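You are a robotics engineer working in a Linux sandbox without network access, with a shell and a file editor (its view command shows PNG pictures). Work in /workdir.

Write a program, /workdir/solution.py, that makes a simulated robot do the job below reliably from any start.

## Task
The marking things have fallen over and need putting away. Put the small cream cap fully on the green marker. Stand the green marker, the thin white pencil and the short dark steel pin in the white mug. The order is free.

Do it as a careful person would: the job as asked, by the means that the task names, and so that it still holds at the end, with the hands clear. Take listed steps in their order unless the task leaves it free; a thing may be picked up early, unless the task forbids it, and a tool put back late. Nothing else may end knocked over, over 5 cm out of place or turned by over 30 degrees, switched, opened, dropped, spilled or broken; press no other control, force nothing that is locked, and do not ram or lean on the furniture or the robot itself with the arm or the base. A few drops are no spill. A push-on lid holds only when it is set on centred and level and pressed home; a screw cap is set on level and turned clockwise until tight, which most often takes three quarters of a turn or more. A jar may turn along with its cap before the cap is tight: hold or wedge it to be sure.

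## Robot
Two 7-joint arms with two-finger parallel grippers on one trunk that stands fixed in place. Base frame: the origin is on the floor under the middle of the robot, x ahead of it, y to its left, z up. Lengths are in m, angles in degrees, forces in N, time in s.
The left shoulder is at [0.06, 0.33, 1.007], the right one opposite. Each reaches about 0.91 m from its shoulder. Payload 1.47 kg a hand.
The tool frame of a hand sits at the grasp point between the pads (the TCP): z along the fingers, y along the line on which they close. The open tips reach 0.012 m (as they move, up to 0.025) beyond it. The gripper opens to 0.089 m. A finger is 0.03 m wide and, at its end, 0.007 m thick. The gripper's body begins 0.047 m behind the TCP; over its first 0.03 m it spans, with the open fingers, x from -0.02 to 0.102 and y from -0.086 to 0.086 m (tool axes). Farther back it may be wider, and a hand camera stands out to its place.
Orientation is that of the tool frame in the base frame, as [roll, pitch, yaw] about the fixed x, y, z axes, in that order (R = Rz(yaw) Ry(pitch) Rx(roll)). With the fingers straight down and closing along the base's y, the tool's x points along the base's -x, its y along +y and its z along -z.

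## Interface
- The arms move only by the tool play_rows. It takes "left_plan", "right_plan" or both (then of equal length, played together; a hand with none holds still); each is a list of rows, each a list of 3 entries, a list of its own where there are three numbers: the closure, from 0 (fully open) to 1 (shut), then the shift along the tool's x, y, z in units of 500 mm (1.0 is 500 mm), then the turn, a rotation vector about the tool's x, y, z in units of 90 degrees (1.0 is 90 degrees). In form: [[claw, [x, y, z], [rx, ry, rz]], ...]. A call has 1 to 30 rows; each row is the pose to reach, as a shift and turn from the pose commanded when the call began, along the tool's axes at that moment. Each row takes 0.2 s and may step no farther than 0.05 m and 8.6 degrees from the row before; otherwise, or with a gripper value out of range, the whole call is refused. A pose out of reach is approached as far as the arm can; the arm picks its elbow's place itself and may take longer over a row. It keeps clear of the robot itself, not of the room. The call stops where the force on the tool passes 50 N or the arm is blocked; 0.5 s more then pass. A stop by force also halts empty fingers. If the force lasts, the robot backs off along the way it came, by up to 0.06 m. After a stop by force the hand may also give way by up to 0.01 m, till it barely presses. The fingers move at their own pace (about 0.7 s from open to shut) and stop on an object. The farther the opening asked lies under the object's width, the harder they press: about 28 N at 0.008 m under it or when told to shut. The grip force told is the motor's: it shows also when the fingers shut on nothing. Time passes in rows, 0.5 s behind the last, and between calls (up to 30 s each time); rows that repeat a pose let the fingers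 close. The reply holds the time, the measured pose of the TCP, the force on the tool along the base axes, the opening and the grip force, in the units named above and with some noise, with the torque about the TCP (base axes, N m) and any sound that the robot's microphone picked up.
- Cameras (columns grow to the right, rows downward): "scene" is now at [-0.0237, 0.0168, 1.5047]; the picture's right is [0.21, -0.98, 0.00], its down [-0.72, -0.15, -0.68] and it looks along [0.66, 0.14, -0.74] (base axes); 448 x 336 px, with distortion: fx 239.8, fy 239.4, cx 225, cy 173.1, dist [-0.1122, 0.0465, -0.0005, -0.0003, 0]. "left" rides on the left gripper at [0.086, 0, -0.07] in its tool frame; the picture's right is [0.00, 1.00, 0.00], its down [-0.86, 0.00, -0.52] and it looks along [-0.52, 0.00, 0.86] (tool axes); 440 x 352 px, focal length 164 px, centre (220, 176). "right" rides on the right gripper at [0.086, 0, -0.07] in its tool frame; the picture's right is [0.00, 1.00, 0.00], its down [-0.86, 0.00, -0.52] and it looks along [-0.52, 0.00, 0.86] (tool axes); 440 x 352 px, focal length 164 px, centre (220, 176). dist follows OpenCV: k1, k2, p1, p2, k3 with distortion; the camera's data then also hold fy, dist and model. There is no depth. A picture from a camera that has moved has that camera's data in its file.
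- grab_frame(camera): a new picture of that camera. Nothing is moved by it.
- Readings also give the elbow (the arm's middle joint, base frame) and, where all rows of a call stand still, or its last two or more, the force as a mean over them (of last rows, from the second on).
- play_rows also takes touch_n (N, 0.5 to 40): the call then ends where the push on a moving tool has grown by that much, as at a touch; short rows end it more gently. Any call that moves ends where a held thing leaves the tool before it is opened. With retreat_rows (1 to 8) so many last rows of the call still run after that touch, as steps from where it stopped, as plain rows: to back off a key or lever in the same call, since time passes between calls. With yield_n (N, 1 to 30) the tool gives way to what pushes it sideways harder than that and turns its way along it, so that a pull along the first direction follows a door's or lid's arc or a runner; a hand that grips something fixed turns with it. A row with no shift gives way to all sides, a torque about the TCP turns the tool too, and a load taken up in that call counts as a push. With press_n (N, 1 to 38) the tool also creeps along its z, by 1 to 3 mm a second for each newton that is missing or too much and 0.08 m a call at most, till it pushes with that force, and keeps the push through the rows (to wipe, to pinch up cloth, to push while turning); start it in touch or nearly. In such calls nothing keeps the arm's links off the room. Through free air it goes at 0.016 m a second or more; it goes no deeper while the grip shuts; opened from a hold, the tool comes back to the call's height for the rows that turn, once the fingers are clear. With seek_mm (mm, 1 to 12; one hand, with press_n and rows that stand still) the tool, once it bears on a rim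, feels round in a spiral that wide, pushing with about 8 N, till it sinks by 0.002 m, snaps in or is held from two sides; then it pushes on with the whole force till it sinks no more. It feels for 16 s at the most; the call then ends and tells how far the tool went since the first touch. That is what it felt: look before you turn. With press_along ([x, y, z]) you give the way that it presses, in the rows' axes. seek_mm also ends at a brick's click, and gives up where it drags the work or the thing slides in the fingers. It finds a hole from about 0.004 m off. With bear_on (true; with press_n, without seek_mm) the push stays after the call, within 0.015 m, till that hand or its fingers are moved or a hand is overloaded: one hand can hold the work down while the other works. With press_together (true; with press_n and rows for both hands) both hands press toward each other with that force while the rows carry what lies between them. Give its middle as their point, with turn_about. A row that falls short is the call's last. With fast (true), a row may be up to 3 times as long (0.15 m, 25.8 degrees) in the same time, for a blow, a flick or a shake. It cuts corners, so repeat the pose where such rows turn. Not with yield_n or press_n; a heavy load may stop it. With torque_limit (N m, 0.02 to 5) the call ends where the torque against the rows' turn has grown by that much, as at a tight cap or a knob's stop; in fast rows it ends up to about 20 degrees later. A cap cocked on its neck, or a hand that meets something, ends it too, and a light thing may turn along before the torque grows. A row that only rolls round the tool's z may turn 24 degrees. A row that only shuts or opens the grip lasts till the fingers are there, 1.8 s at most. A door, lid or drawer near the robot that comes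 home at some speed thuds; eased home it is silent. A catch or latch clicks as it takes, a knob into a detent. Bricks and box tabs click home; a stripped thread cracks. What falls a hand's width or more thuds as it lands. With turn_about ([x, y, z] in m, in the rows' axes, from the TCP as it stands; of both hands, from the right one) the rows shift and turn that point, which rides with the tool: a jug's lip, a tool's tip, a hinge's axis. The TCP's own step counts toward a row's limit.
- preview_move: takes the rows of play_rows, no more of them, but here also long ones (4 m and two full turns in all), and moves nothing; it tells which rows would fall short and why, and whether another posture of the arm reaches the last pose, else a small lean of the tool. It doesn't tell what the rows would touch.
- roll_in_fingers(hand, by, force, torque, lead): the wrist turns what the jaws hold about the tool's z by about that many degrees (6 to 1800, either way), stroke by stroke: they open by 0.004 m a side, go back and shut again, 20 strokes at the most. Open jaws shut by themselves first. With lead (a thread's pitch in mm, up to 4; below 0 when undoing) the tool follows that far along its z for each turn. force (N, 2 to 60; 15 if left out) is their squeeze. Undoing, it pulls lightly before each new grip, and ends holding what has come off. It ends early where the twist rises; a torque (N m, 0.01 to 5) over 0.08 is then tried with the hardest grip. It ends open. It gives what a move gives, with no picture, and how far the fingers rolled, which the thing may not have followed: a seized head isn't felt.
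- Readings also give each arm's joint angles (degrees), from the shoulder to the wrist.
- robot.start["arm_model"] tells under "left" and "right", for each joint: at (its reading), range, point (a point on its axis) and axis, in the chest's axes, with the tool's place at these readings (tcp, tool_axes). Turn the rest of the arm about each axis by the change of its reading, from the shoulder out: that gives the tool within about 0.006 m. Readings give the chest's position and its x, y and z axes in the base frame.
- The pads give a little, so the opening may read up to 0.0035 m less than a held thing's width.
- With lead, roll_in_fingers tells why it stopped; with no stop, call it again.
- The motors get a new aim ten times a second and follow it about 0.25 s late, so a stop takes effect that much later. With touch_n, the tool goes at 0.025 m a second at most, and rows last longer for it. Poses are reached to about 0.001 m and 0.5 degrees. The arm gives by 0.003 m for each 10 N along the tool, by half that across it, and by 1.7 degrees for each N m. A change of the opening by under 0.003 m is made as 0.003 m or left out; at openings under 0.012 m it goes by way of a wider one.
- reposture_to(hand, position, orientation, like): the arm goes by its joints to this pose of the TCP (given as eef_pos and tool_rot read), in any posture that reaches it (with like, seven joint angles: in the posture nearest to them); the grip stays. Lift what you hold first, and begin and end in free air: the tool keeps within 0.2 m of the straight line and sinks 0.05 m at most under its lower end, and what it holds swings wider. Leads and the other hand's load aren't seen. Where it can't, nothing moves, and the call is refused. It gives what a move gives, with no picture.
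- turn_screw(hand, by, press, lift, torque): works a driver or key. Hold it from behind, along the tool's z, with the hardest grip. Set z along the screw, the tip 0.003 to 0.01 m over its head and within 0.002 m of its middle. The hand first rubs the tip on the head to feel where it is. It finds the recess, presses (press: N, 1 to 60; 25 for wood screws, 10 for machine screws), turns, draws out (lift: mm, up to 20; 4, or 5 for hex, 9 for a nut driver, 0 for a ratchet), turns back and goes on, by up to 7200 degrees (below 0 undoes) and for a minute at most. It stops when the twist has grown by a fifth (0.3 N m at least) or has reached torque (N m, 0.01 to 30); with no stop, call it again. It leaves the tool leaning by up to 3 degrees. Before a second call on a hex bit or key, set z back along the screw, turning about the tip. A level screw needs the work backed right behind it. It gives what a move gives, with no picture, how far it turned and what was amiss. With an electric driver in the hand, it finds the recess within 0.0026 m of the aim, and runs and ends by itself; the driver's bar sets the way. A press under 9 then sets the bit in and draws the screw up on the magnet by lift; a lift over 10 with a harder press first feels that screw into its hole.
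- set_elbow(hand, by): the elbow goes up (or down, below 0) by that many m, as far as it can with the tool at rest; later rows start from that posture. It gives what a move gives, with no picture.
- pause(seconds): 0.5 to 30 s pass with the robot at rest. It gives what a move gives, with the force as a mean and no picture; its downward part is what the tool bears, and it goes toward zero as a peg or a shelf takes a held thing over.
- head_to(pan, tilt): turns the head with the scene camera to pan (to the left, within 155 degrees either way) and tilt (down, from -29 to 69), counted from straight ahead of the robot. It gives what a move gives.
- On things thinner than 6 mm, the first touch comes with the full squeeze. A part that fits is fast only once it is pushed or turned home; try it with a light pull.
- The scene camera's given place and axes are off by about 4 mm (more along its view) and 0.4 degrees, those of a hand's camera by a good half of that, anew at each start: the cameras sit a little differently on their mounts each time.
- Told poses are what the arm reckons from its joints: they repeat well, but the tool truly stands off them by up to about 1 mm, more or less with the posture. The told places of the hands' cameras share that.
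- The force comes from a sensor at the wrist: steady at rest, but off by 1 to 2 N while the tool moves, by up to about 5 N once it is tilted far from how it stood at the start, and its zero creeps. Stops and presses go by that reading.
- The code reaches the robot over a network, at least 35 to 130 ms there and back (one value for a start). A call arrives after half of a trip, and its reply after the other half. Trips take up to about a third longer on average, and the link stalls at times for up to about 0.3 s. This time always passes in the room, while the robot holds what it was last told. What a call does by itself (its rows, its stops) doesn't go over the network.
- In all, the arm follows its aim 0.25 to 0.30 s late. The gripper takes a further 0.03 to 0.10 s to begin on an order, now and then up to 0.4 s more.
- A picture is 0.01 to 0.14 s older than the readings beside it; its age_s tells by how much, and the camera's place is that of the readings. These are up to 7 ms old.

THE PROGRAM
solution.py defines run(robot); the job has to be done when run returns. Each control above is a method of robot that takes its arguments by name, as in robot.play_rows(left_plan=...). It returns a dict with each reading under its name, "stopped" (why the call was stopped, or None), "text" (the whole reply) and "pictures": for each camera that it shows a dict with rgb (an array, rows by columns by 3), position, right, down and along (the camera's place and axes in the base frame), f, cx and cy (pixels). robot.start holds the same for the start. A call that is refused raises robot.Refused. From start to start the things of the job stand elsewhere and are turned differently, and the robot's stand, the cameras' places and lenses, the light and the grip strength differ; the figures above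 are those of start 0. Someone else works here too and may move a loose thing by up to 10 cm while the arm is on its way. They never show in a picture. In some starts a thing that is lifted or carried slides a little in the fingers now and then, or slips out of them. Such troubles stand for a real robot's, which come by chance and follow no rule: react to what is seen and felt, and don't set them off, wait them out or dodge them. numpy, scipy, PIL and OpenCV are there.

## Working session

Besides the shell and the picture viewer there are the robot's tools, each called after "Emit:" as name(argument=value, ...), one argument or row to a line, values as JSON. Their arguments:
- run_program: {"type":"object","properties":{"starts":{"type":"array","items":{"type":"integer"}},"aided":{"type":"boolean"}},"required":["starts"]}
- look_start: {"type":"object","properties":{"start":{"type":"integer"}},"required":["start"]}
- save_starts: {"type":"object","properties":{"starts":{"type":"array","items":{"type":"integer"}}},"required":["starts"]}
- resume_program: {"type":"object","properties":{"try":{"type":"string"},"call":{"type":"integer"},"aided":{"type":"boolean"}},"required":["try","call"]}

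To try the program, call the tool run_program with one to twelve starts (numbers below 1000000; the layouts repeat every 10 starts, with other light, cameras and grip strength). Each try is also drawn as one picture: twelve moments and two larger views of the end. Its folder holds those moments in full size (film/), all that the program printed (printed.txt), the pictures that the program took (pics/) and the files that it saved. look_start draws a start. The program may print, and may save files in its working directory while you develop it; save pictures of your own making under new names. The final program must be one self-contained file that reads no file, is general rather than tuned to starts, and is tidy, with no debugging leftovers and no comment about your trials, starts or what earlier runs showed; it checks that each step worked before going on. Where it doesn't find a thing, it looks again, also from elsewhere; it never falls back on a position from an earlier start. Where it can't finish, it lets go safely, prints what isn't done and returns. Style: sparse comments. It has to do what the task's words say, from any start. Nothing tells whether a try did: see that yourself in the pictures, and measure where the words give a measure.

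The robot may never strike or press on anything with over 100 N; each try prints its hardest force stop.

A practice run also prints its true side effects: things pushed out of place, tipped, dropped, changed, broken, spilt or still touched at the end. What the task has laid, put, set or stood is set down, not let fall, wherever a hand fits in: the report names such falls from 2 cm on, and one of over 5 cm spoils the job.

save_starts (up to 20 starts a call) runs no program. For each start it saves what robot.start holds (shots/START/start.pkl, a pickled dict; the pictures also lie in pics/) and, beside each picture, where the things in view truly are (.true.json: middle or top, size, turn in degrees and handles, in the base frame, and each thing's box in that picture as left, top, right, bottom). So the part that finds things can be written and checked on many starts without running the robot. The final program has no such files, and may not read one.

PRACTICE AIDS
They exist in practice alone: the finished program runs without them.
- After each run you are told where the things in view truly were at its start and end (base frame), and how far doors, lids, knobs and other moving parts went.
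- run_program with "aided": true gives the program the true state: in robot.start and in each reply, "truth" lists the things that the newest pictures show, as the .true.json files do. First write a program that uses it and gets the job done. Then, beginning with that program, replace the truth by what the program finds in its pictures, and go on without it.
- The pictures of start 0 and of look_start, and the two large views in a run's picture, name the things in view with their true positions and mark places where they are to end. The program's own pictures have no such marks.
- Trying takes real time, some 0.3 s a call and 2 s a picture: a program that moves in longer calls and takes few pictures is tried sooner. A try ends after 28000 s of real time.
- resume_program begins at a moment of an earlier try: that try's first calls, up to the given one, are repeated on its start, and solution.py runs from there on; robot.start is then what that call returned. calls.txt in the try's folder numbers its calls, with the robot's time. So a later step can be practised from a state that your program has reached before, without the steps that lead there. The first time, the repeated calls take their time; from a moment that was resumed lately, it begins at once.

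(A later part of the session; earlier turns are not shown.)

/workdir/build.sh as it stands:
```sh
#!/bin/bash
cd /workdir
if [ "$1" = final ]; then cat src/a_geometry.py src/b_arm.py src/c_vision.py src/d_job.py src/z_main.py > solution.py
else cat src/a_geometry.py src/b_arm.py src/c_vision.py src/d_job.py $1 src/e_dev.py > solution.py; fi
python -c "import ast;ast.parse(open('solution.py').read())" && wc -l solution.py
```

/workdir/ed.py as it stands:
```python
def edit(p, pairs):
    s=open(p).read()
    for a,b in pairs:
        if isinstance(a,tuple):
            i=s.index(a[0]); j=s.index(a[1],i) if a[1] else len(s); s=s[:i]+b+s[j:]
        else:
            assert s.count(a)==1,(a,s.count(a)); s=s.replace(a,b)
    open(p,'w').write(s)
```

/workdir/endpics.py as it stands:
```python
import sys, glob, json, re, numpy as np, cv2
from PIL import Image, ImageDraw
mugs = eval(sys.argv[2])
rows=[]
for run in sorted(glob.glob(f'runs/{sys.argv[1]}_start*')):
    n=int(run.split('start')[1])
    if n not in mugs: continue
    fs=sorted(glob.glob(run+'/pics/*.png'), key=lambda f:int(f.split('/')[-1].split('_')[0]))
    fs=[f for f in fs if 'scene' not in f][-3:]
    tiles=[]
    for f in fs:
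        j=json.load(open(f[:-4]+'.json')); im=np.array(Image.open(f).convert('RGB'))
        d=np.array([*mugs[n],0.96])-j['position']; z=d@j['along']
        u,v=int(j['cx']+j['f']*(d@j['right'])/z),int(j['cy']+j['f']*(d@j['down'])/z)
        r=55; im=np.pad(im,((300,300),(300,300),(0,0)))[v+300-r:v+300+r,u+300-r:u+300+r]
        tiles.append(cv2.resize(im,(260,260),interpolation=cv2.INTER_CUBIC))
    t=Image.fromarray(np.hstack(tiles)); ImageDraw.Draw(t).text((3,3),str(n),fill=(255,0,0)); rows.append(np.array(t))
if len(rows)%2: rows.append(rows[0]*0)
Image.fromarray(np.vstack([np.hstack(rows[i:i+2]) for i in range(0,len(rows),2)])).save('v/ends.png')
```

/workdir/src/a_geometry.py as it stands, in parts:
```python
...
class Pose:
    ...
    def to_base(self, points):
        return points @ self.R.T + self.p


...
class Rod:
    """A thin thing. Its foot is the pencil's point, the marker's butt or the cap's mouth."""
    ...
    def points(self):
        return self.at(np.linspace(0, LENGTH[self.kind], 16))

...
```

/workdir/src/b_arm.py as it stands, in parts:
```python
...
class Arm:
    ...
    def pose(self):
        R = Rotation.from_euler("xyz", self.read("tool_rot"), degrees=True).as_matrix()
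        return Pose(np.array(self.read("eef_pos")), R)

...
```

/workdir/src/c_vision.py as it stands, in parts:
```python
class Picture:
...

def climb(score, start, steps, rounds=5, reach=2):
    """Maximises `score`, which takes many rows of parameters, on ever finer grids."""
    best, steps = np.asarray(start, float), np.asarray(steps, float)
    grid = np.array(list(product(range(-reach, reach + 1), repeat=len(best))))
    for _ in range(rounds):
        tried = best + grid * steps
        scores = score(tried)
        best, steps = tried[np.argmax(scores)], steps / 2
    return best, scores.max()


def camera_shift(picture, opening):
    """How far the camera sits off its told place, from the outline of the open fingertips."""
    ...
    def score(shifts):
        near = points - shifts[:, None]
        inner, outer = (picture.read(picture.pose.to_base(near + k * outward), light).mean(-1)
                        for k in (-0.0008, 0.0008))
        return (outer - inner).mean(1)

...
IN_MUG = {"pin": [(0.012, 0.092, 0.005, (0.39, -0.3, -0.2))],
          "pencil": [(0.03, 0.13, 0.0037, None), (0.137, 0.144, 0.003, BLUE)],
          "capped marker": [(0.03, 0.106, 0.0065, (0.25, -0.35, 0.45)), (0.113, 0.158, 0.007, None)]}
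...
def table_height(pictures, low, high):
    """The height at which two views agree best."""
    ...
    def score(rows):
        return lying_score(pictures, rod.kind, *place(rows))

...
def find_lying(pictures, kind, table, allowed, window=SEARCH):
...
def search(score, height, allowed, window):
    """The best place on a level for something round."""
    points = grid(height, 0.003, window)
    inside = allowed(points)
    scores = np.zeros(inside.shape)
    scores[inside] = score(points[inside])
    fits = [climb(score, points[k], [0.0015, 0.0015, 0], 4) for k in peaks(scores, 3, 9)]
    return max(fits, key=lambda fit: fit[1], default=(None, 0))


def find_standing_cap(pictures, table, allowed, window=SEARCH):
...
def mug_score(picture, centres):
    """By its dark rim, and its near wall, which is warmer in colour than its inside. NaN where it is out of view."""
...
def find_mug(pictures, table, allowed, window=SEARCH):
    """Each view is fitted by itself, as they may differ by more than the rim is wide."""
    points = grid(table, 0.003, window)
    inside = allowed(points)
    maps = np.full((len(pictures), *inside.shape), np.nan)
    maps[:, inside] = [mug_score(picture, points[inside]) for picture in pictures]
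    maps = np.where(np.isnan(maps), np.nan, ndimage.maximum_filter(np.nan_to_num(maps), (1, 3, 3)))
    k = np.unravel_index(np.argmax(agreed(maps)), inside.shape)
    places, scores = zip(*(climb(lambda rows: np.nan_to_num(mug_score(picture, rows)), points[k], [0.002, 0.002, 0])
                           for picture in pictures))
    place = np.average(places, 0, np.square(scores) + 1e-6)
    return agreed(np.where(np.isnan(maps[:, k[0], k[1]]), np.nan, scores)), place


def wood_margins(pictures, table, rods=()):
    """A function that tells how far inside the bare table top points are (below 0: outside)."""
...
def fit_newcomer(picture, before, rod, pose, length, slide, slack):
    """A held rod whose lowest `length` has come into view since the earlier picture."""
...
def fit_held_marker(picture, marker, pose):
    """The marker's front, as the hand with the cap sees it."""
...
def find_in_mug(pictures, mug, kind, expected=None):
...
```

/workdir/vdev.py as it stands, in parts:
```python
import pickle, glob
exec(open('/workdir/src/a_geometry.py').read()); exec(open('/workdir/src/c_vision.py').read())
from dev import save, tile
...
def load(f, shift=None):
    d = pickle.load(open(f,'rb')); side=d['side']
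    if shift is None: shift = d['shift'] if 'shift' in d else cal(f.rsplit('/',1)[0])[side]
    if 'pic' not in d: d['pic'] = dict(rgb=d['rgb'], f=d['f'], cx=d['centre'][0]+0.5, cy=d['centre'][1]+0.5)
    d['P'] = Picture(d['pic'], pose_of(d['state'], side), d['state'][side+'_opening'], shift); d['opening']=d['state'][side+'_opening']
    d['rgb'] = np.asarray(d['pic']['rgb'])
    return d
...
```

View /workdir/v/ends.png

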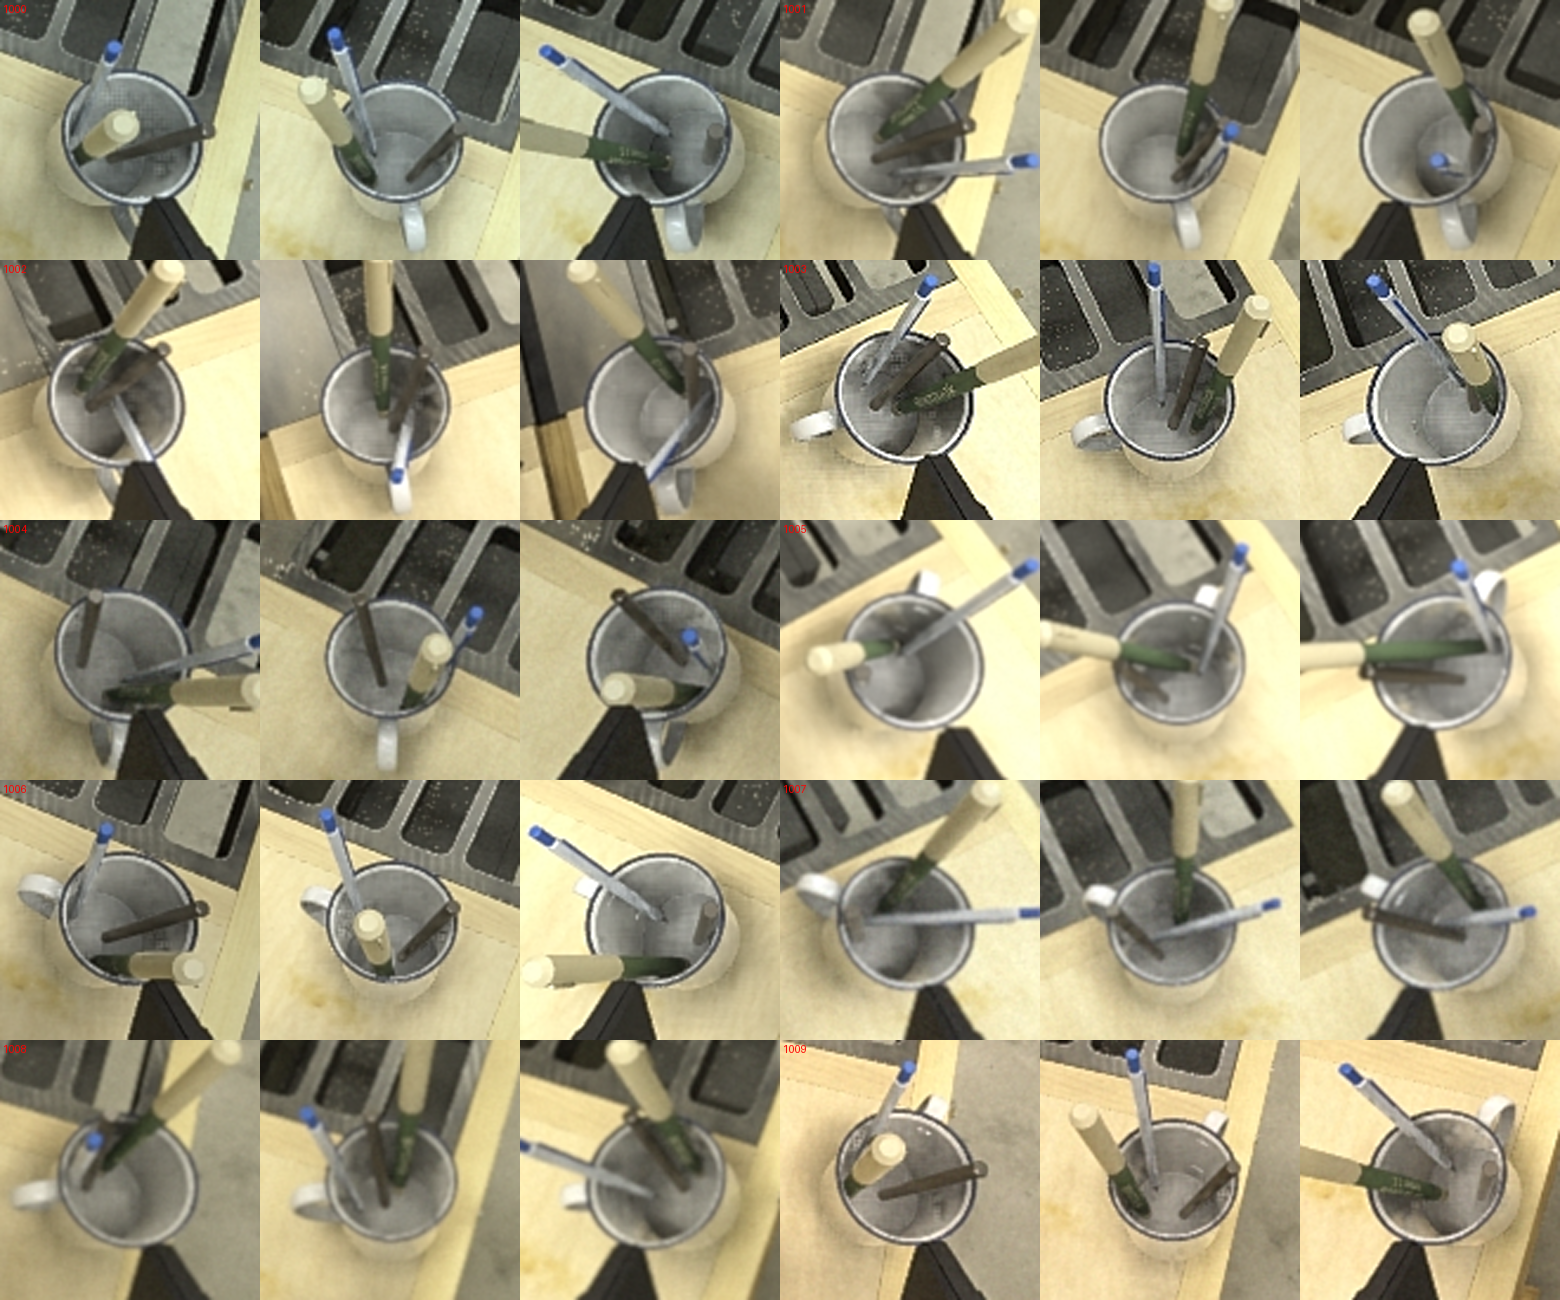

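Emit:
run_program(
  starts=[2010,2011,2012,2013,2014,2015,2016,2017,2018,2019,2020,2021],
)

```text
start 2010: the program ran to its end; ended at 365 s after 214 calls; force stops 0; side effects: none; picture: runs/043_start2010/film.png
truly, at the start (base frame, m): timber marker middle [0.521, 0.159, 0.876], turned -90.0 degrees; water mug middle [0.679, -0.086, 0.91], turned -147.0 degrees; mechanical pencil middle [0.493, 0.039, 0.874], turned -90.0 degrees; steel pin middle [0.498, -0.06, 0.875], turned -90.0 degrees; marker cap middle [0.53, -0.131, 0.897], turned -90.0 degrees
truly, at the end (base frame, m): timber marker middle [0.702, -0.096, 0.934], turned 133.0 degrees; water mug middle [0.681, -0.084, 0.91], turned -149.0 degrees; mechanical pencil middle [0.712, -0.069, 0.929], turned -20.0 degrees; steel pin middle [0.692, -0.099, 0.92], turned 43.0 degrees; pale end board middle [0.683, 0.385, 0.879], turned -128.0 degrees; marker cap middle [0.695, -0.135, 0.986], turned -38.0 degrees
the marker has moved; looking again
the capped marker slipped out of the left hand; looking again

start 2011: the program ran to its end; ended at 329 s after 201 calls; force stops 0; side effects: none; picture: runs/043_start2011/film.png
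truly, at the start (base frame, m): timber marker middle [0.571, 0.209, 0.876], turned -90.0 degrees; water mug middle [0.734, -0.041, 0.91], turned -142.0 degrees; mechanical pencil middle [0.543, 0.089, 0.874], turned -90.0 degrees; steel pin middle [0.547, -0.01, 0.875], turned -90.0 degrees; marker cap middle [0.58, -0.081, 0.897], turned -90.0 degrees
truly, at the end (base frame, m): timber marker middle [0.728, -0.034, 0.932], turned -108.0 degrees; water mug middle [0.734, -0.043, 0.91], turned -142.0 degrees; mechanical pencil middle [0.744, -0.051, 0.929], turned -129.0 degrees; steel pin middle [0.757, -0.011, 0.921], turned -45.0 degrees; pale end board middle [0.733, 0.435, 0.879], turned -128.0 degrees

start 2012: the program ran to its end; ended at 394 s after 233 calls; force stops 0; side effects: none; picture: runs/043_start2012/film.png
truly, at the start (base frame, m): timber marker middle [0.521, 0.109, 0.876], turned -90.0 degrees; water mug middle [0.691, 0.088, 0.91], turned 169.0 degrees; mechanical pencil middle [0.493, -0.011, 0.874], turned -90.0 degrees; steel pin middle [0.497, -0.11, 0.875], turned -90.0 degrees; marker cap middle [0.53, -0.181, 0.897], turned -90.0 degrees
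truly, at the end (base frame, m): timber marker middle [0.7, 0.055, 0.945], turned -136.0 degrees; water mug middle [0.694, 0.087, 0.91], turned 167.0 degrees; mechanical pencil middle [0.74, 0.074, 0.946], turned -150.0 degrees; steel pin middle [0.719, 0.062, 0.921], turned -164.0 degrees; pale end board middle [0.683, 0.335, 0.879], turned -128.0 degrees; marker cap middle [0.697, 0.047, 1.01], turned -147.0 degrees
the pencil has moved; looking again
the pencil slipped out of the left hand; looking again

start 2013: the program ran to its end; ended at 450 s after 280 calls; force stops 0; side effects: none; picture: runs/043_start2013/film.png
truly, at the start (base frame, m): timber marker middle [0.571, 0.209, 0.876], turned -90.0 degrees; water mug middle [0.723, 0.044, 0.91], turned 83.0 degrees; mechanical pencil middle [0.543, 0.089, 0.874], turned -90.0 degrees; steel pin middle [0.548, -0.01, 0.875], turned -90.0 degrees; marker cap middle [0.58, -0.081, 0.897], turned -90.0 degrees
truly, at the end (base frame, m): timber marker middle [0.75, 0.017, 0.945], turned -134.0 degrees; water mug middle [0.722, 0.041, 0.91], turned 83.0 degrees; mechanical pencil middle [0.711, -0.006, 0.946], turned -150.0 degrees; steel pin middle [0.731, 0.005, 0.921], turned 44.0 degrees; pale end board middle [0.733, 0.435, 0.879], turned -128.0 degrees
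the cap slipped out of the right hand; looking again
the cap slipped out of the right hand; looking again

start 2014: the program did not end by itself; ended at 29 s after 16 calls; force stops 0; side effects: none; picture: runs/043_start2014/film.png
truly, at the start (base frame, m): timber marker middle [0.521, 0.159, 0.876], turned -90.0 degrees; water mug middle [0.687, -0.006, 0.91], turned -157.0 degrees; mechanical pencil middle [0.493, 0.039, 0.874], turned -90.0 degrees; steel pin middle [0.498, -0.06, 0.875], turned -90.0 degrees; marker cap middle [0.53, -0.131, 0.897], turned -90.0 degrees
truly, at the end (base frame, m): timber marker middle [0.521, 0.159, 0.876], turned -90.0 degrees; water mug middle [0.687, -0.006, 0.91], turned -157.0 degrees; mechanical pencil middle [0.493, 0.039, 0.874], turned -90.0 degrees; steel pin middle [0.498, -0.06, 0.875], turned -90.0 degrees; marker cap middle [0.53, -0.131, 0.897], turned -90.0 degrees; pale end board middle [0.683, 0.385, 0.879], turned -128.0 degrees

start 2015: the program ran to its end; ended at 406 s after 239 calls; force stops 0; side effects: none; picture: runs/043_start2015/film.png
truly, at the start (base frame, m): timber marker middle [0.471, 0.209, 0.876], turned -90.0 degrees; water mug middle [0.587, -0.067, 0.91], turned -50.0 degrees; mechanical pencil middle [0.443, 0.089, 0.874], turned -90.0 degrees; steel pin middle [0.447, -0.01, 0.875], turned -90.0 degrees; marker cap middle [0.48, -0.081, 0.897], turned -90.0 degrees
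truly, at the end (base frame, m): timber marker middle [0.607, 0.038, 0.945], turned -179.0 degrees; water mug middle [0.587, 0.033, 0.91], turned -49.0 degrees; mechanical pencil middle [0.569, 0.013, 0.946], turned 34.0 degrees; steel pin middle [0.59, 0.025, 0.921], turned 23.0 degrees; pale end board middle [0.633, 0.435, 0.879], turned -128.0 degrees; marker cap middle [0.615, 0.036, 1.01], turned -119.0 degrees
the pin slipped out of the right hand; looking again
the pencil slipped out of the right hand; looking again

start 2016: the program ran to its end; ended at 286 s after 180 calls; force stops 0; side effects: none; picture: runs/043_start2016/film.png
truly, at the start (base frame, m): timber marker middle [0.521, 0.159, 0.876], turned -90.0 degrees; water mug middle [0.659, -0.048, 0.91], turned 91.0 degrees; mechanical pencil middle [0.493, 0.039, 0.874], turned -90.0 degrees; steel pin middle [0.497, -0.06, 0.875], turned -90.0 degrees; marker cap middle [0.53, -0.131, 0.897], turned -90.0 degrees
truly, at the end (base frame, m): timber marker middle [0.632, -0.077, 0.945], turned -125.0 degrees; water mug middle [0.658, -0.048, 0.91], turned 91.0 degrees; mechanical pencil middle [0.675, -0.034, 0.946], turned -33.0 degrees; steel pin middle [0.67, -0.083, 0.921], turned 43.0 degrees; pale end board middle [0.683, 0.385, 0.879], turned -128.0 degrees; marker cap middle [0.623, -0.081, 1.009], turned -123.0 degrees

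start 2017: the program ran to its end; ended at 315 s after 198 calls; force stops 0; side effects: none; picture: runs/043_start2017/film.png
truly, at the start (base frame, m): timber marker middle [0.571, 0.159, 0.876], turned -90.0 degrees; water mug middle [0.741, 0.015, 0.91], turned 37.0 degrees; mechanical pencil middle [0.543, 0.039, 0.874], turned -90.0 degrees; steel pin middle [0.548, -0.06, 0.875], turned -90.0 degrees
truly, at the end (base frame, m): timber marker middle [0.756, -0.011, 0.945], turned -141.0 degrees; water mug middle [0.741, 0.012, 0.91], turned 38.0 degrees; mechanical pencil middle [0.73, -0.011, 0.927], turned -168.0 degrees; steel pin middle [0.741, 0.024, 0.921], turned -41.0 degrees; pale end board middle [0.733, 0.385, 0.879], turned -128.0 degrees

start 2018: the program ran to its end; ended at 291 s after 179 calls; force stops 0; side effects: none; picture: runs/043_start2018/film.png
truly, at the start (base frame, m): timber marker middle [0.521, 0.159, 0.876], turned -90.0 degrees; water mug middle [0.684, -0.114, 0.91], turned 117.0 degrees; mechanical pencil middle [0.493, 0.039, 0.874], turned -90.0 degrees; steel pin middle [0.497, -0.06, 0.875], turned -90.0 degrees; marker cap middle [0.53, -0.131, 0.897], turned -90.0 degrees
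truly, at the end (base frame, m): timber marker middle [0.719, -0.124, 0.945], turned -29.0 degrees; water mug middle [0.683, -0.11, 0.91], turned 114.0 degrees; mechanical pencil middle [0.681, -0.092, 0.947], turned -34.0 degrees; steel pin middle [0.707, -0.108, 0.921], turned -60.0 degrees; pale end board middle [0.683, 0.385, 0.879], turned -128.0 degrees; marker cap middle [0.727, -0.126, 1.01], turned -42.0 degrees

start 2019: the program ran to its end; ended at 278 s after 173 calls; force stops 0; side effects: none; picture: runs/043_start2019/film.png
truly, at the start (base frame, m): timber marker middle [0.521, 0.109, 0.876], turned -90.0 degrees; water mug middle [0.641, -0.198, 0.91], turned -14.0 degrees; mechanical pencil middle [0.493, -0.011, 0.874], turned -90.0 degrees; steel pin middle [0.497, -0.11, 0.875], turned -90.0 degrees; marker cap middle [0.53, -0.181, 0.897], turned -90.0 degrees
truly, at the end (base frame, m): timber marker middle [0.653, -0.174, 0.945], turned -18.0 degrees; water mug middle [0.642, -0.196, 0.91], turned -15.0 degrees; mechanical pencil middle [0.636, -0.202, 0.928], turned 57.0 degrees; steel pin middle [0.632, -0.215, 0.921], turned 30.0 degrees; marker cap middle [0.659, -0.168, 1.01], turned 58.0 degrees; pale end board middle [0.683, 0.335, 0.879], turned -128.0 degrees

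start 2020: the program ran to its end; ended at 280 s after 180 calls; force stops 0; side effects: none; picture: runs/043_start2020/film.png
truly, at the start (base frame, m): timber marker middle [0.521, 0.159, 0.876], turned -90.0 degrees; water mug middle [0.679, -0.086, 0.91], turned -148.0 degrees; mechanical pencil middle [0.493, 0.039, 0.874], turned -90.0 degrees; steel pin middle [0.497, -0.06, 0.875], turned -90.0 degrees; marker cap middle [0.53, -0.131, 0.897], turned -90.0 degrees
truly, at the end (base frame, m): timber marker middle [0.666, -0.091, 0.945], turned -139.0 degrees; water mug middle [0.68, -0.082, 0.91], turned -149.0 degrees; mechanical pencil middle [0.702, -0.043, 0.947], turned -35.0 degrees; steel pin middle [0.703, -0.096, 0.921], turned 41.0 degrees; pale end board middle [0.683, 0.385, 0.879], turned -128.0 degrees; marker cap middle [0.657, -0.095, 1.009], turned -153.0 degrees

start 2021: the program ran to its end; ended at 374 s after 217 calls; force stops 0; side effects: none; picture: runs/043_start2021/film.png
truly, at the start (base frame, m): timber marker middle [0.571, 0.209, 0.876], turned -90.0 degrees; water mug middle [0.734, -0.041, 0.91], turned -142.0 degrees; mechanical pencil middle [0.543, 0.089, 0.874], turned -90.0 degrees; steel pin middle [0.547, -0.01, 0.875], turned -90.0 degrees; marker cap middle [0.58, -0.081, 0.897], turned -90.0 degrees
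truly, at the end (base frame, m): timber marker middle [0.7, 0.002, 0.945], turned -147.0 degrees; water mug middle [0.709, 0.015, 0.91], turned -147.0 degrees; mechanical pencil middle [0.731, -0.009, 0.946], turned -143.0 degrees; steel pin middle [0.734, 0.044, 0.921], turned -46.0 degrees; pale end board middle [0.733, 0.435, 0.879], turned -128.0 degrees
the mug is not where it was; looking again
```

```bash
cd /workdir; ls -la runs/043_start2014 runs/043_start2014/pics; cat runs/043_start2014/printed.txt; cut -c1-220 runs/043_start2014/calls.txt; echo; head -24 runs/042_start1004/calls.txt | cut -c1-160; free -m; df -h /workdir /tmp | cat; du -sh runs
```

```text
runs/043_start2014:
total 1108
drwxr-xr-x   4 agent agent    4096 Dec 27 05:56 .
drwxr-xr-x 178 agent agent    4096 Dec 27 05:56 ..
-rw-r--r--   1 agent agent     316 Jan  1  1970 calls.txt
drwxr-xr-x   2 agent agent    4096 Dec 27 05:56 film
-rw-r--r--   1 agent agent 1041507 Jan  1  1970 film.png
drwxr-xr-x   2 agent agent    4096 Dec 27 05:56 pics
-rw-r--r--   1 agent agent       0 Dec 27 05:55 printed.txt
-rw-r--r--   1 agent agent   67218 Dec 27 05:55 solution.py

runs/043_start2014/pics:
total 2020
drwxr-xr-x 2 agent agent   4096 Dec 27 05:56 .
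drwxr-xr-x 4 agent agent   4096 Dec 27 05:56 ..
-rw-r--r-- 1 agent agent    196 Jan  1  1970 000_left.json
-rw-r--r-- 1 agent agent 244263 Jan  1  1970 000_left.png
-rw-r--r-- 1 agent agent    195 Jan  1  1970 000_right.json
-rw-r--r-- 1 agent agent 206705 Jan  1  1970 000_right.png
-rw-r--r-- 1 agent agent    277 Jan  1  1970 000_scene.json
-rw-r--r-- 1 agent agent 223490 Jan  1  1970 000_scene.png
-rw-r--r-- 1 agent agent    200 Jan  1  1970 006_left.json
-rw-r--r-- 1 agent agent 242196 Jan  1  1970 006_left.png
-rw-r--r-- 1 agent agent    202 Jan  1  1970 008_left.json
-rw-r--r-- 1 agent agent 239989 Jan  1  1970 008_left.png
-rw-r--r-- 1 agent agent    200 Jan  1  1970 010_left.json
-rw-r--r-- 1 agent agent 247334 Jan  1  1970 010_left.png
-rw-r--r-- 1 agent agent    201 Jan  1  1970 014_right.json
-rw-r--r-- 1 agent agent 196279 Jan  1  1970 014_right.png
-rw-r--r-- 1 agent agent    201 Jan  1  1970 016_right.json
-rw-r--r-- 1 agent agent 199998 Jan  1  1970 016_right.png
-rw-r--r-- 1 agent agent    203 Jan  1  1970 018_right.json
-rw-r--r-- 1 agent agent 206213 Jan  1  1970 018_right.png
1 7.5 s play_rows
2 14.1 s play_rows
3 16.0 s play_rows
4 16.0 s grab_frame
5 17.7 s play_rows
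6 17.8 s grab_frame
7 19.0 s play_rows
8 19.1 s grab_frame
9 21.5 s play_rows
10 23.3 s play_rows
11 23.4 s grab_frame
12 24.9 s play_rows
13 24.9 s grab_frame
14 26.2 s play_rows
15 26.3 s grab_frame
16 28.5 s play_rows

1 7.4 s play_rows
2 8.8 s play_rows
3 15.7 s play_rows
4 16.9 s play_rows
5 18.9 s play_rows
6 19.0 s grab_frame
7 20.6 s play_rows
8 20.7 s grab_frame
9 22.1 s play_rows
10 22.2 s grab_frame
11 24.6 s play_rows
12 26.6 s play_rows
13 26.8 s grab_frame
14 28.4 s play_rows
15 28.5 s grab_frame
16 30.1 s play_rows
17 30.3 s grab_frame
18 32.6 s play_rows
19 50.1 s play_rows
20 50.3 s grab_frame
21 52.4 s play_rows
22 53.6 s play_rows
23 55.3 s play_rows
24 55.6 s grab_frame
               total        used        free      shared  buff/cache   available
Mem:            3984         351        3520          13         335        3633
Swap:              0           0           0
Filesystem      Size  Used Avail Use% Mounted on
/dev/vda        252G  8.5G   73G  11% /
/dev/vda        252G  8.5G   73G  11% /
7.1G	runs
```

View /workdir/runs/043_start2014/film.png

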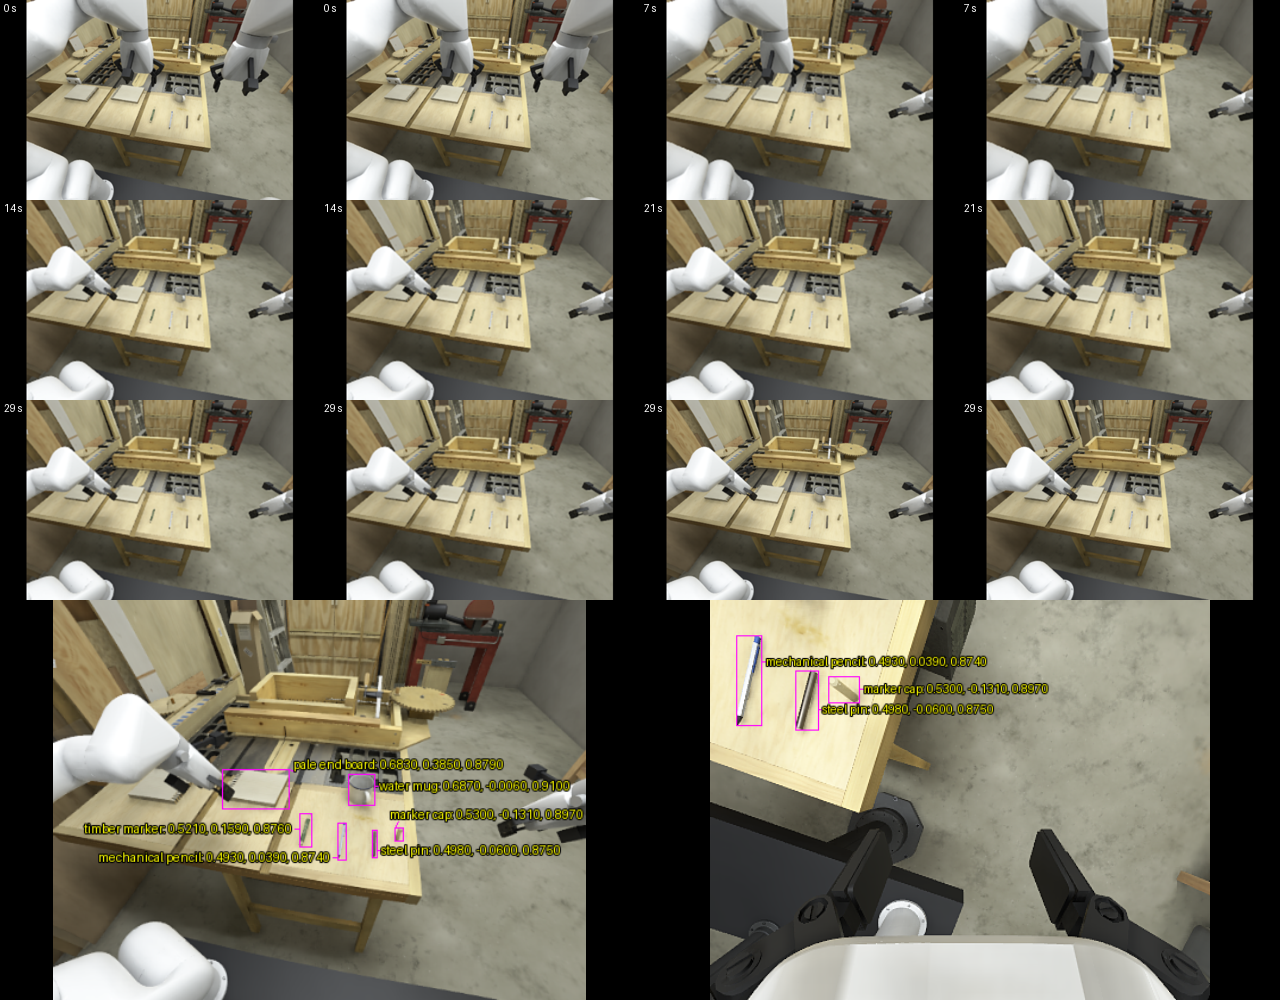

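```bash
cd /workdir; cat > /tmp/mem.py <<'E'
import sys,time,tracemalloc,resource
sys.path.insert(0,'/workdir')
from vdev import *
def rss(): return resource.getrusage(resource.RUSAGE_SELF).ru_maxrss//1024
print('base rss',rss())
run='runs/041_start204'
ds=[load(f) for f in sorted(glob.glob(run+'/p*_overview.pkl'))[:6]]; P=[d['P'] for d in ds]
print('loaded rss',rss())
tracemalloc.start()
def m(name,f):
    tracemalloc.reset_peak(); b=tracemalloc.get_traced_memory()[0]; t=time.process_time(); r=f()
    print(name,'peak MB',(tracemalloc.get_traced_memory()[1]-b)>>20,'t %.2f'%(time.process_time()-t),'rss',rss(), r[0] if isinstance(r,tuple) else ''); return r
m('shift',lambda:camera_shift(P[0],0.089))
m('table',lambda:table_height([P[0],P[3]],0.55,1.1))
mg=m('wood',lambda:wood_margins(P,0.87))
al=lambda p: mg(p)>-0.02
mug=m('mug',lambda:find_mug(P,0.87,lambda p: mg(p)>-0.06))[1]
for k in ('marker','pencil','pin','cap'): m(k,lambda:find_lying(P,k,0.87,al))
m('cap',lambda:find_standing_cap(P,0.87,al))
ds=[load(f) for f in sorted(glob.glob(run+'/p*_look_in_mug.pkl'))[-3:]]; Q=[d['P'] for d in ds]
for k in IN_MUG: m('in mug '+k,lambda:find_in_mug(Q,ds[0]['mug'],k))
r=Rod('cap',Q[0].pose.to_base(0.1*Z),Z)
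m('newcomer',lambda:fit_newcomer(Q[0],Q[1],r,Q[0].pose,0.022,0.021,0.008))
m('held marker',lambda:fit_held_marker(Q[0],r,Q[0].pose))
E
python /tmp/mem.py
```

```text
base rss 81
loaded rss 108
shift peak MB 9 t 0.06 rss 116 
table peak MB 6 t 0.74 rss 116 
wood peak MB 2 t 0.02 rss 116 
mug peak MB 459 t 7.75 rss 612 0.6078769564628601
marker peak MB 41 t 4.14 rss 612 0.714948368924902
pencil peak MB 41 t 6.61 rss 612 0.7995394844962102
pin peak MB 41 t 4.68 rss 612 0.8354945794079542
cap peak MB 41 t 4.90 rss 612 0.6394209864660995
cap peak MB 107 t 2.14 rss 612 0.8538191730698454
in mug pin peak MB 15 t 0.10 rss 612 0.63295715558963
in mug pencil peak MB 18 t 0.13 rss 612 0.5819421054804068
in mug capped marker peak MB 14 t 0.14 rss 612 0.3523489768979481
newcomer peak MB 34 t 0.11 rss 612 0.9618172372241781
held marker peak MB 2 t 0.02 rss 612 0.2466092350615615
```

```bash
cd /workdir; python - <<'E'
from ed import edit
edit('src/c_vision.py', [
('''def climb(score, start''','''def in_parts(score, points):
    """Scores many points a part at a time, to spare memory."""
    return np.concatenate([score(part) for part in np.array_split(points, 1 + len(points) // 1000)])


def climb(score, start'''),
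('    scores[inside] = score(points[inside])\n','    scores[inside] = in_parts(score, points[inside])\n'),
('    maps[:, inside] = [mug_score(picture, points[inside]) for picture in pictures]\n',
 '    maps[:, inside] = [in_parts(partial(mug_score, picture), points[inside]) for picture in pictures]\n'),
])
E
python /tmp/mem.py; python - <<'E'
import sys
sys.path.insert(0,'/workdir')
from vdev import *
ds=[load(f) for f in sorted(glob.glob('runs/041_start204/p*_overview.pkl'))[:6]]; P=[d['P'] for d in ds]
no=lambda p: p[...,0]>9
print(find_mug(P,0.87,no), find_standing_cap(P,0.87,no), find_lying(P,'pin',0.87,no))
E
```

```text
base rss 81
loaded rss 108
shift peak MB 9 t 0.06 rss 116 
table peak MB 6 t 0.79 rss 116 
wood peak MB 2 t 0.02 rss 116 
mug peak MB 15 t 10.05 rss 123 0.6078769564628601
marker peak MB 41 t 4.81 rss 171 0.714948368924902
pencil peak MB 41 t 6.88 rss 171 0.7995394844962102
pin peak MB 41 t 5.10 rss 171 0.8354945794079542
cap peak MB 41 t 5.12 rss 171 0.6394209864660995
cap peak MB 5 t 2.93 rss 171 0.8538191730698454
in mug pin peak MB 15 t 0.11 rss 171 0.63295715558963
in mug pencil peak MB 18 t 0.14 rss 171 0.5819421054804068
in mug capped marker peak MB 14 t 0.14 rss 171 0.3523489768979481
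newcomer peak MB 34 t 0.12 rss 171 0.9618172372241781
held marker peak MB 2 t 0.02 rss 171 0.2466092350615615
(np.float64(0.0), array([ 0.25225, -0.42775,  0.87   ])) (0, Rod(kind='cap', foot=None, up=array([0., 0., 1.]))) (0, None)
```

```bash
cd /workdir; ./build.sh final; python endpics.py 043 "{2010:(.69,-.075),2011:(.745,-.04),2012:(.705,.08),2013:(.722,.025),2015:(.58,.045),2016:(.659,-.06),2017:(.73,.005),2018:(.69,-.124),2019:(.625,-.19),2020:(.69,-.075),2021:(.72,.02)}"
```

```text
1408 solution.py
```

View /workdir/v/ends.png

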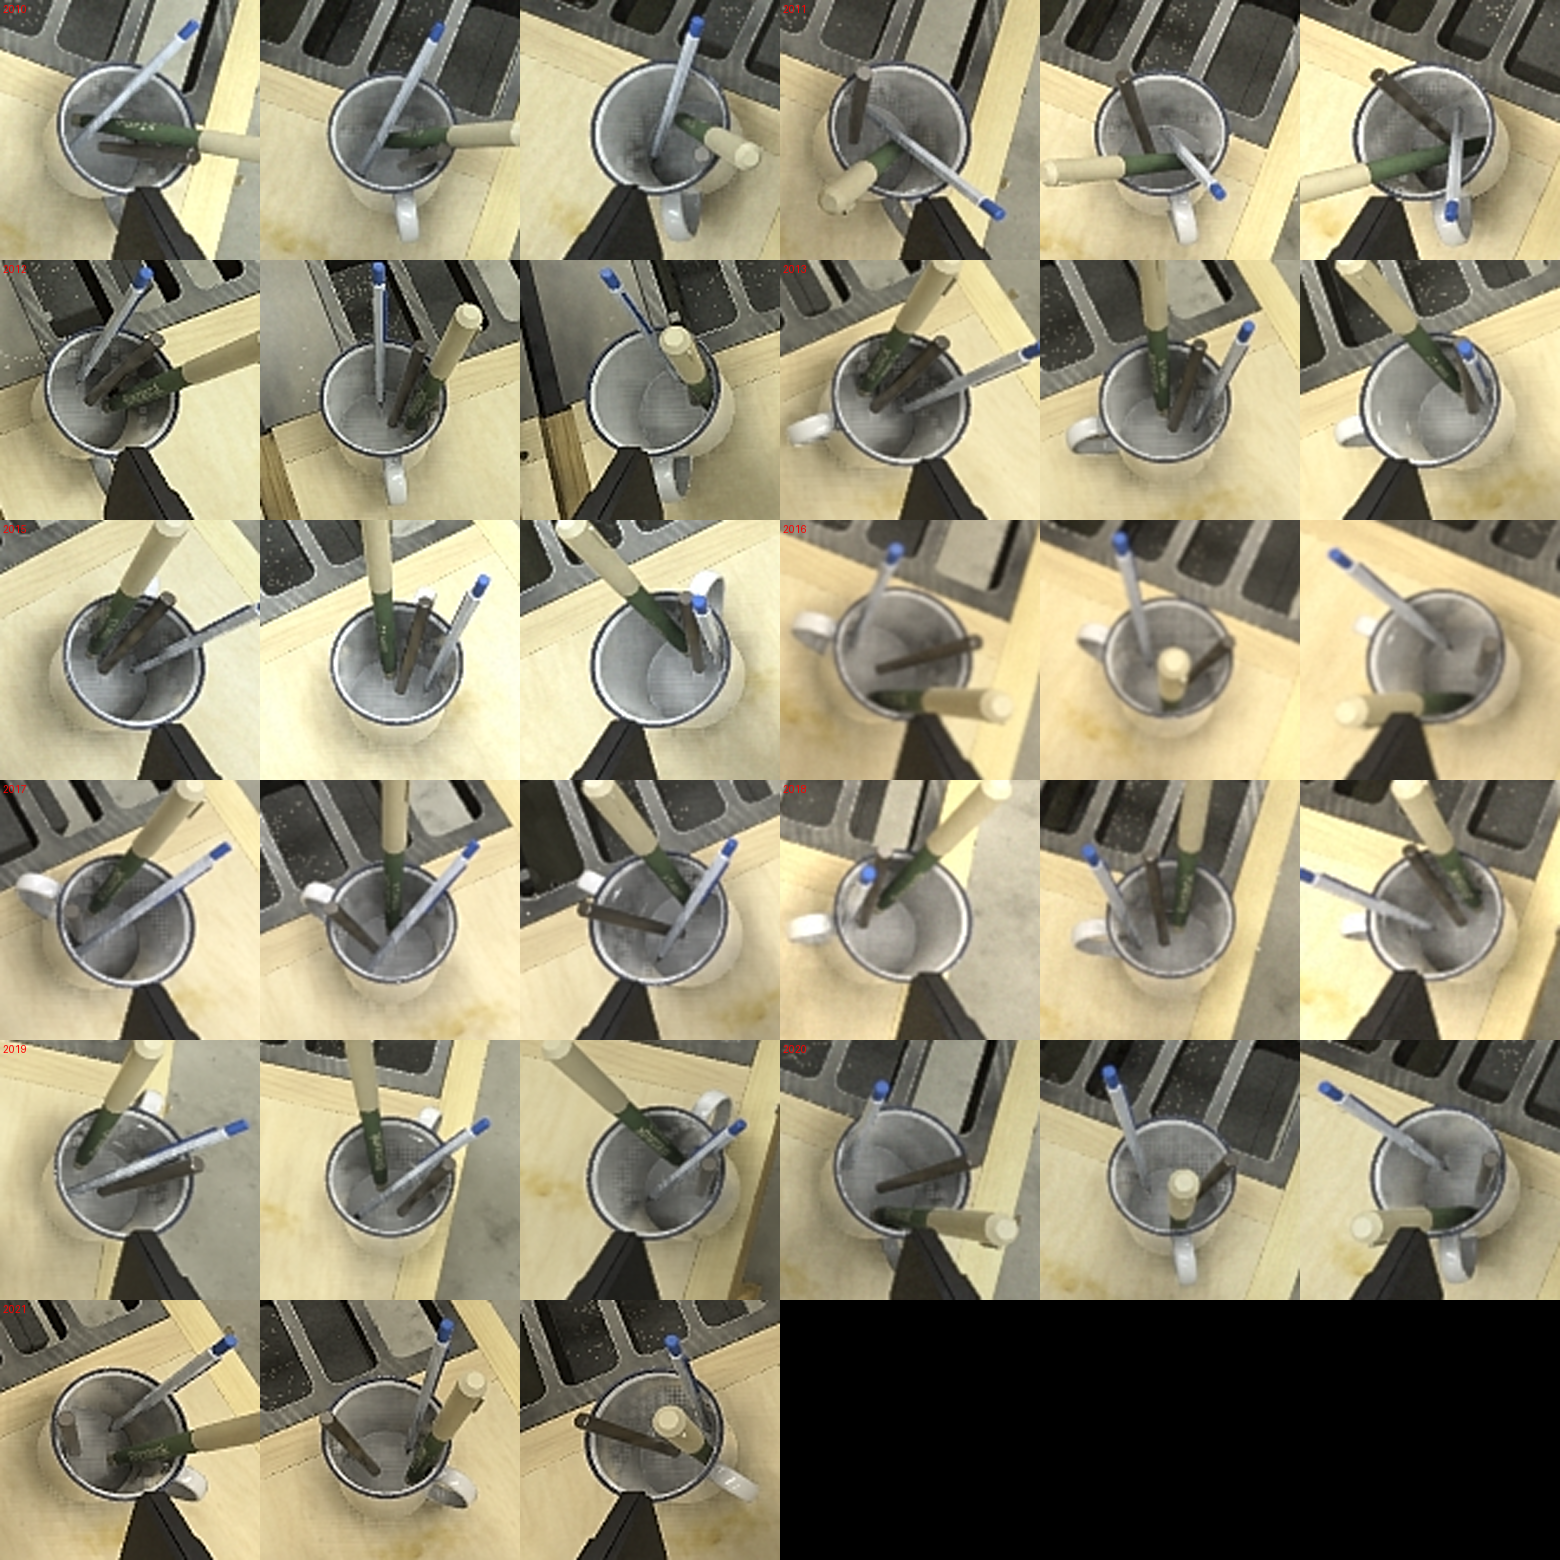

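```bash
cd /workdir; for r in runs/037_* runs/041_*; do echo "== ${r#runs/} $(grep END $r/log.txt | sed -E "s/.*END//; s/'(plate|mug)': \([^)]*\),?//g; s/[{}' ]//g; s/low.*//")"; grep -E "find_in_mug stand" $r/log.txt | cut -c1-110 | sed 's/^/     /'; done
```

```text
== 037_start82 marker:(7,0.874),pencil:(6,0.873),pin:(18,0.874),cap:(7,0.981),
     [111] find_in_mug stand pin n=2 0.55 lean 23 true 18
     [140] find_in_mug stand pencil n=2 0.45 lean 8 true 6
     [169] find_in_mug stand capped marker n=2 0.41 lean 7 true 7
== 037_start83 marker:(7,0.874),pencil:(41,0.871),pin:(162,0.874),cap:(7,0.981)
     [108] find_in_mug stand pin n=2 0.57 lean 16 true 162
     [140] find_in_mug stand pencil n=2 0.80 lean 40 true 41
     [172] find_in_mug stand capped marker n=2 0.39 lean 8 true 7
== 037_start84 marker:(7,0.874),pencil:(7,0.874),pin:(18,0.874),cap:(7,0.981),
     [107] find_in_mug stand pin n=2 0.75 lean 23 true 18
     [137] find_in_mug stand pencil n=2 0.45 lean 8 true 6
     [167] find_in_mug stand capped marker n=2 0.45 lean 7 true 7
== 037_start85 marker:(7,0.874),pencil:(6,0.873),pin:(160,0.874),cap:(7,0.981)
     [125] find_in_mug stand pin n=2 0.56 lean 23 true 160
     [155] find_in_mug stand pencil n=2 0.53 lean 8 true 6
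     [185] find_in_mug stand capped marker n=2 0.50 lean 8 true 7
== 037_start86 marker:(40,0.872),pencil:(8,0.873),pin:(163,0.874),cap:(40,0.954)
     [101] find_in_mug stand pin n=2 0.49 lean 16 true 163
     [133] find_in_mug stand pencil n=2 0.60 lean 8 true 7
     [168] find_in_mug stand capped marker n=2 0.39 lean 37 true 40
== 037_start87 marker:(7,0.874),pencil:(4,0.874),pin:(19,0.874),cap:(7,0.981),
     [115] find_in_mug stand pin n=2 0.77 lean 23 true 19
     [153] find_in_mug stand pencil n=2 0.59 lean 8 true 4
     [184] find_in_mug stand capped marker n=2 0.56 lean 7 true 7
== 037_start88 marker:(7,0.874),pencil:(6,0.874),pin:(18,0.874),cap:(7,0.981)
     [112] find_in_mug stand pin n=2 0.74 lean 16 true 17
     [143] find_in_mug stand pencil n=2 0.35 lean 8 true 6
     [175] find_in_mug stand capped marker n=2 0.47 lean 8 true 7
== 037_start89 marker:(7,0.874),pencil:(6,0.874),pin:(162,0.874),cap:(7,0.981)
     [112] find_in_mug stand pin n=2 0.57 lean 23 true 162
     [167] find_in_mug stand pencil n=2 0.35 lean 13 true 6
     [199] find_in_mug stand capped marker n=2 0.68 lean 7 true 7
== 037_start90 marker:(7,0.874),pencil:(6,0.873),pin:(19,0.874),cap:(7,0.981)
     [179] find_in_mug stand pin n=2 0.73 lean 23 true 19
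     [209] find_in_mug stand pencil n=2 0.64 lean 8 true 6
     [237] find_in_mug stand capped marker n=2 0.44 lean 8 true 7
== 037_start91 marker:(6,0.874),pencil:(43,0.871),pin:(17,0.874),cap:(6,0.981)
     [108] find_in_mug stand pin n=2 0.71 lean 23 true 17
     [136] find_in_mug stand pencil n=2 0.77 lean 42 true 43
     [165] find_in_mug stand capped marker n=2 0.55 lean 7 true 6
== 037_start92 marker:(7,0.874),pencil:(6,0.873),pin:(18,0.874),cap:(7,0.981),
     [102] find_in_mug stand pin n=2 0.43 lean 16 true 18
     [133] find_in_mug stand pencil n=2 0.43 lean 9 true 6
     [173] find_in_mug stand capped marker n=2 0.60 lean 7 true 7
== 037_start93 marker:(7,0.874),pencil:(6,0.873),pin:(161,0.874),cap:(7,0.981)
     [169] find_in_mug stand pin n=2 0.60 lean 23 true 161
     [200] find_in_mug stand pencil n=2 0.52 lean 10 true 6
     [233] find_in_mug stand capped marker n=2 0.54 lean 8 true 7
== 041_start200 marker:(7,0.874),pencil:(9,0.873),pin:(163,0.874),cap:(7,0.981)
     [104] find_in_mug stand pin n=2 0.47 lean 16 true 163
     [135] find_in_mug stand pencil n=2 0.66 lean 8 true 9
     [165] find_in_mug stand capped marker n=2 0.48 lean 7 true 7
== 041_start201 marker:(7,0.874),pencil:(7,0.873),pin:(17,0.874),cap:(7,0.981)
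     [100] find_in_mug stand pin n=2 0.66 lean 16 true 17
     [139] find_in_mug stand pencil n=2 0.48 lean 9 true 7
     [169] find_in_mug stand capped marker n=2 0.58 lean 7 true 7
== 041_start202 marker:(8,0.874),pencil:(7,0.873),pin:(19,0.874),cap:(8,0.981),
     [108] find_in_mug stand pin n=2 0.49 lean 23 true 19
     [140] find_in_mug stand pencil n=2 0.44 lean 9 true 7
     [170] find_in_mug stand capped marker n=2 0.47 lean 8 true 8
== 041_start203 marker:(7,0.874),pencil:(7,0.874),pin:(162,0.873),cap:(7,0.981)
     [227] find_in_mug stand pin n=2 0.83 lean 23 true 162
     [258] find_in_mug stand pencil n=2 0.53 lean 9 true 7
     [335] find_in_mug stand capped marker n=2 0.70 lean 7 true 7
== 041_start204 marker:(7,0.874),pencil:(8,0.873),pin:(162,0.874),cap:(7,0.981),
     [138] find_in_mug stand pin n=2 0.57 lean 16 true 163
     [211] find_in_mug stand pencil n=2 0.41 lean 11 true 7
     [243] find_in_mug stand capped marker n=2 0.43 lean 14 true 7
== 041_start205 marker:(7,0.874),pencil:(6,0.874),pin:(162,0.874),cap:(7,0.981)
     [98] find_in_mug stand pin n=2 0.78 lean 23 true 162
     [152] find_in_mug stand pencil n=2 0.47 lean 9 true 6
     [180] find_in_mug stand capped marker n=2 0.58 lean 10 true 7
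== 041_start206 marker:(7,0.874),pencil:(8,0.873),pin:(18,0.874),cap:(8,0.981)
     [134] find_in_mug stand pin n=2 0.82 lean 23 true 18
     [163] find_in_mug stand pencil n=2 0.73 lean 8 true 7
     [191] find_in_mug stand capped marker n=2 0.57 lean 7 true 7
== 041_start207 marker:(6,0.874),pencil:(7,0.873),pin:(165,0.873),cap:(6,0.981),
     [153] find_in_mug stand pin n=2 0.53 lean 17 true 165
     [197] find_in_mug stand pencil n=2 0.51 lean 9 true 7
     [227] find_in_mug stand capped marker n=2 0.54 lean 8 true 6
== 041_start208 marker:(7,0.874),pencil:(7,0.873),pin:(15,0.873),cap:(7,0.981)
     [131] find_in_mug stand pin n=2 0.63 lean 16 true 13
     [159] find_in_mug stand pencil n=2 0.36 lean 8 true 7
     [190] find_in_mug stand capped marker n=2 0.43 lean 9 true 7
== 041_start209 marker:(7,0.874),pencil:(7,0.874),pin:(162,0.874),cap:(7,0.981)
     [107] find_in_mug stand pin n=2 0.66 lean 23 true 162
     [136] find_in_mug stand pencil n=2 0.43 lean 8 true 7
     [167] find_in_mug stand capped marker n=2 0.55 lean 8 true 7
== 041_start210 marker:(6,0.874),pencil:(8,0.873),pin:(163,0.874),cap:(6,0.981)
     [118] find_in_mug stand pin n=2 0.64 lean 23 true 163
     [179] find_in_mug stand pencil n=2 0.57 lean 8 true 8
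     [211] find_in_mug stand capped marker n=2 0.63 lean 7 true 6
== 041_start211 marker:(6,0.874),pencil:(7,0.873),pin:(163,0.874),cap:(6,0.981)
     [156] find_in_mug stand pin n=2 0.56 lean 23 true 163
     [186] find_in_mug stand pencil n=2 0.52 lean 19 true 7
     [216] find_in_mug stand capped marker n=2 0.54 lean 8 true 6
```

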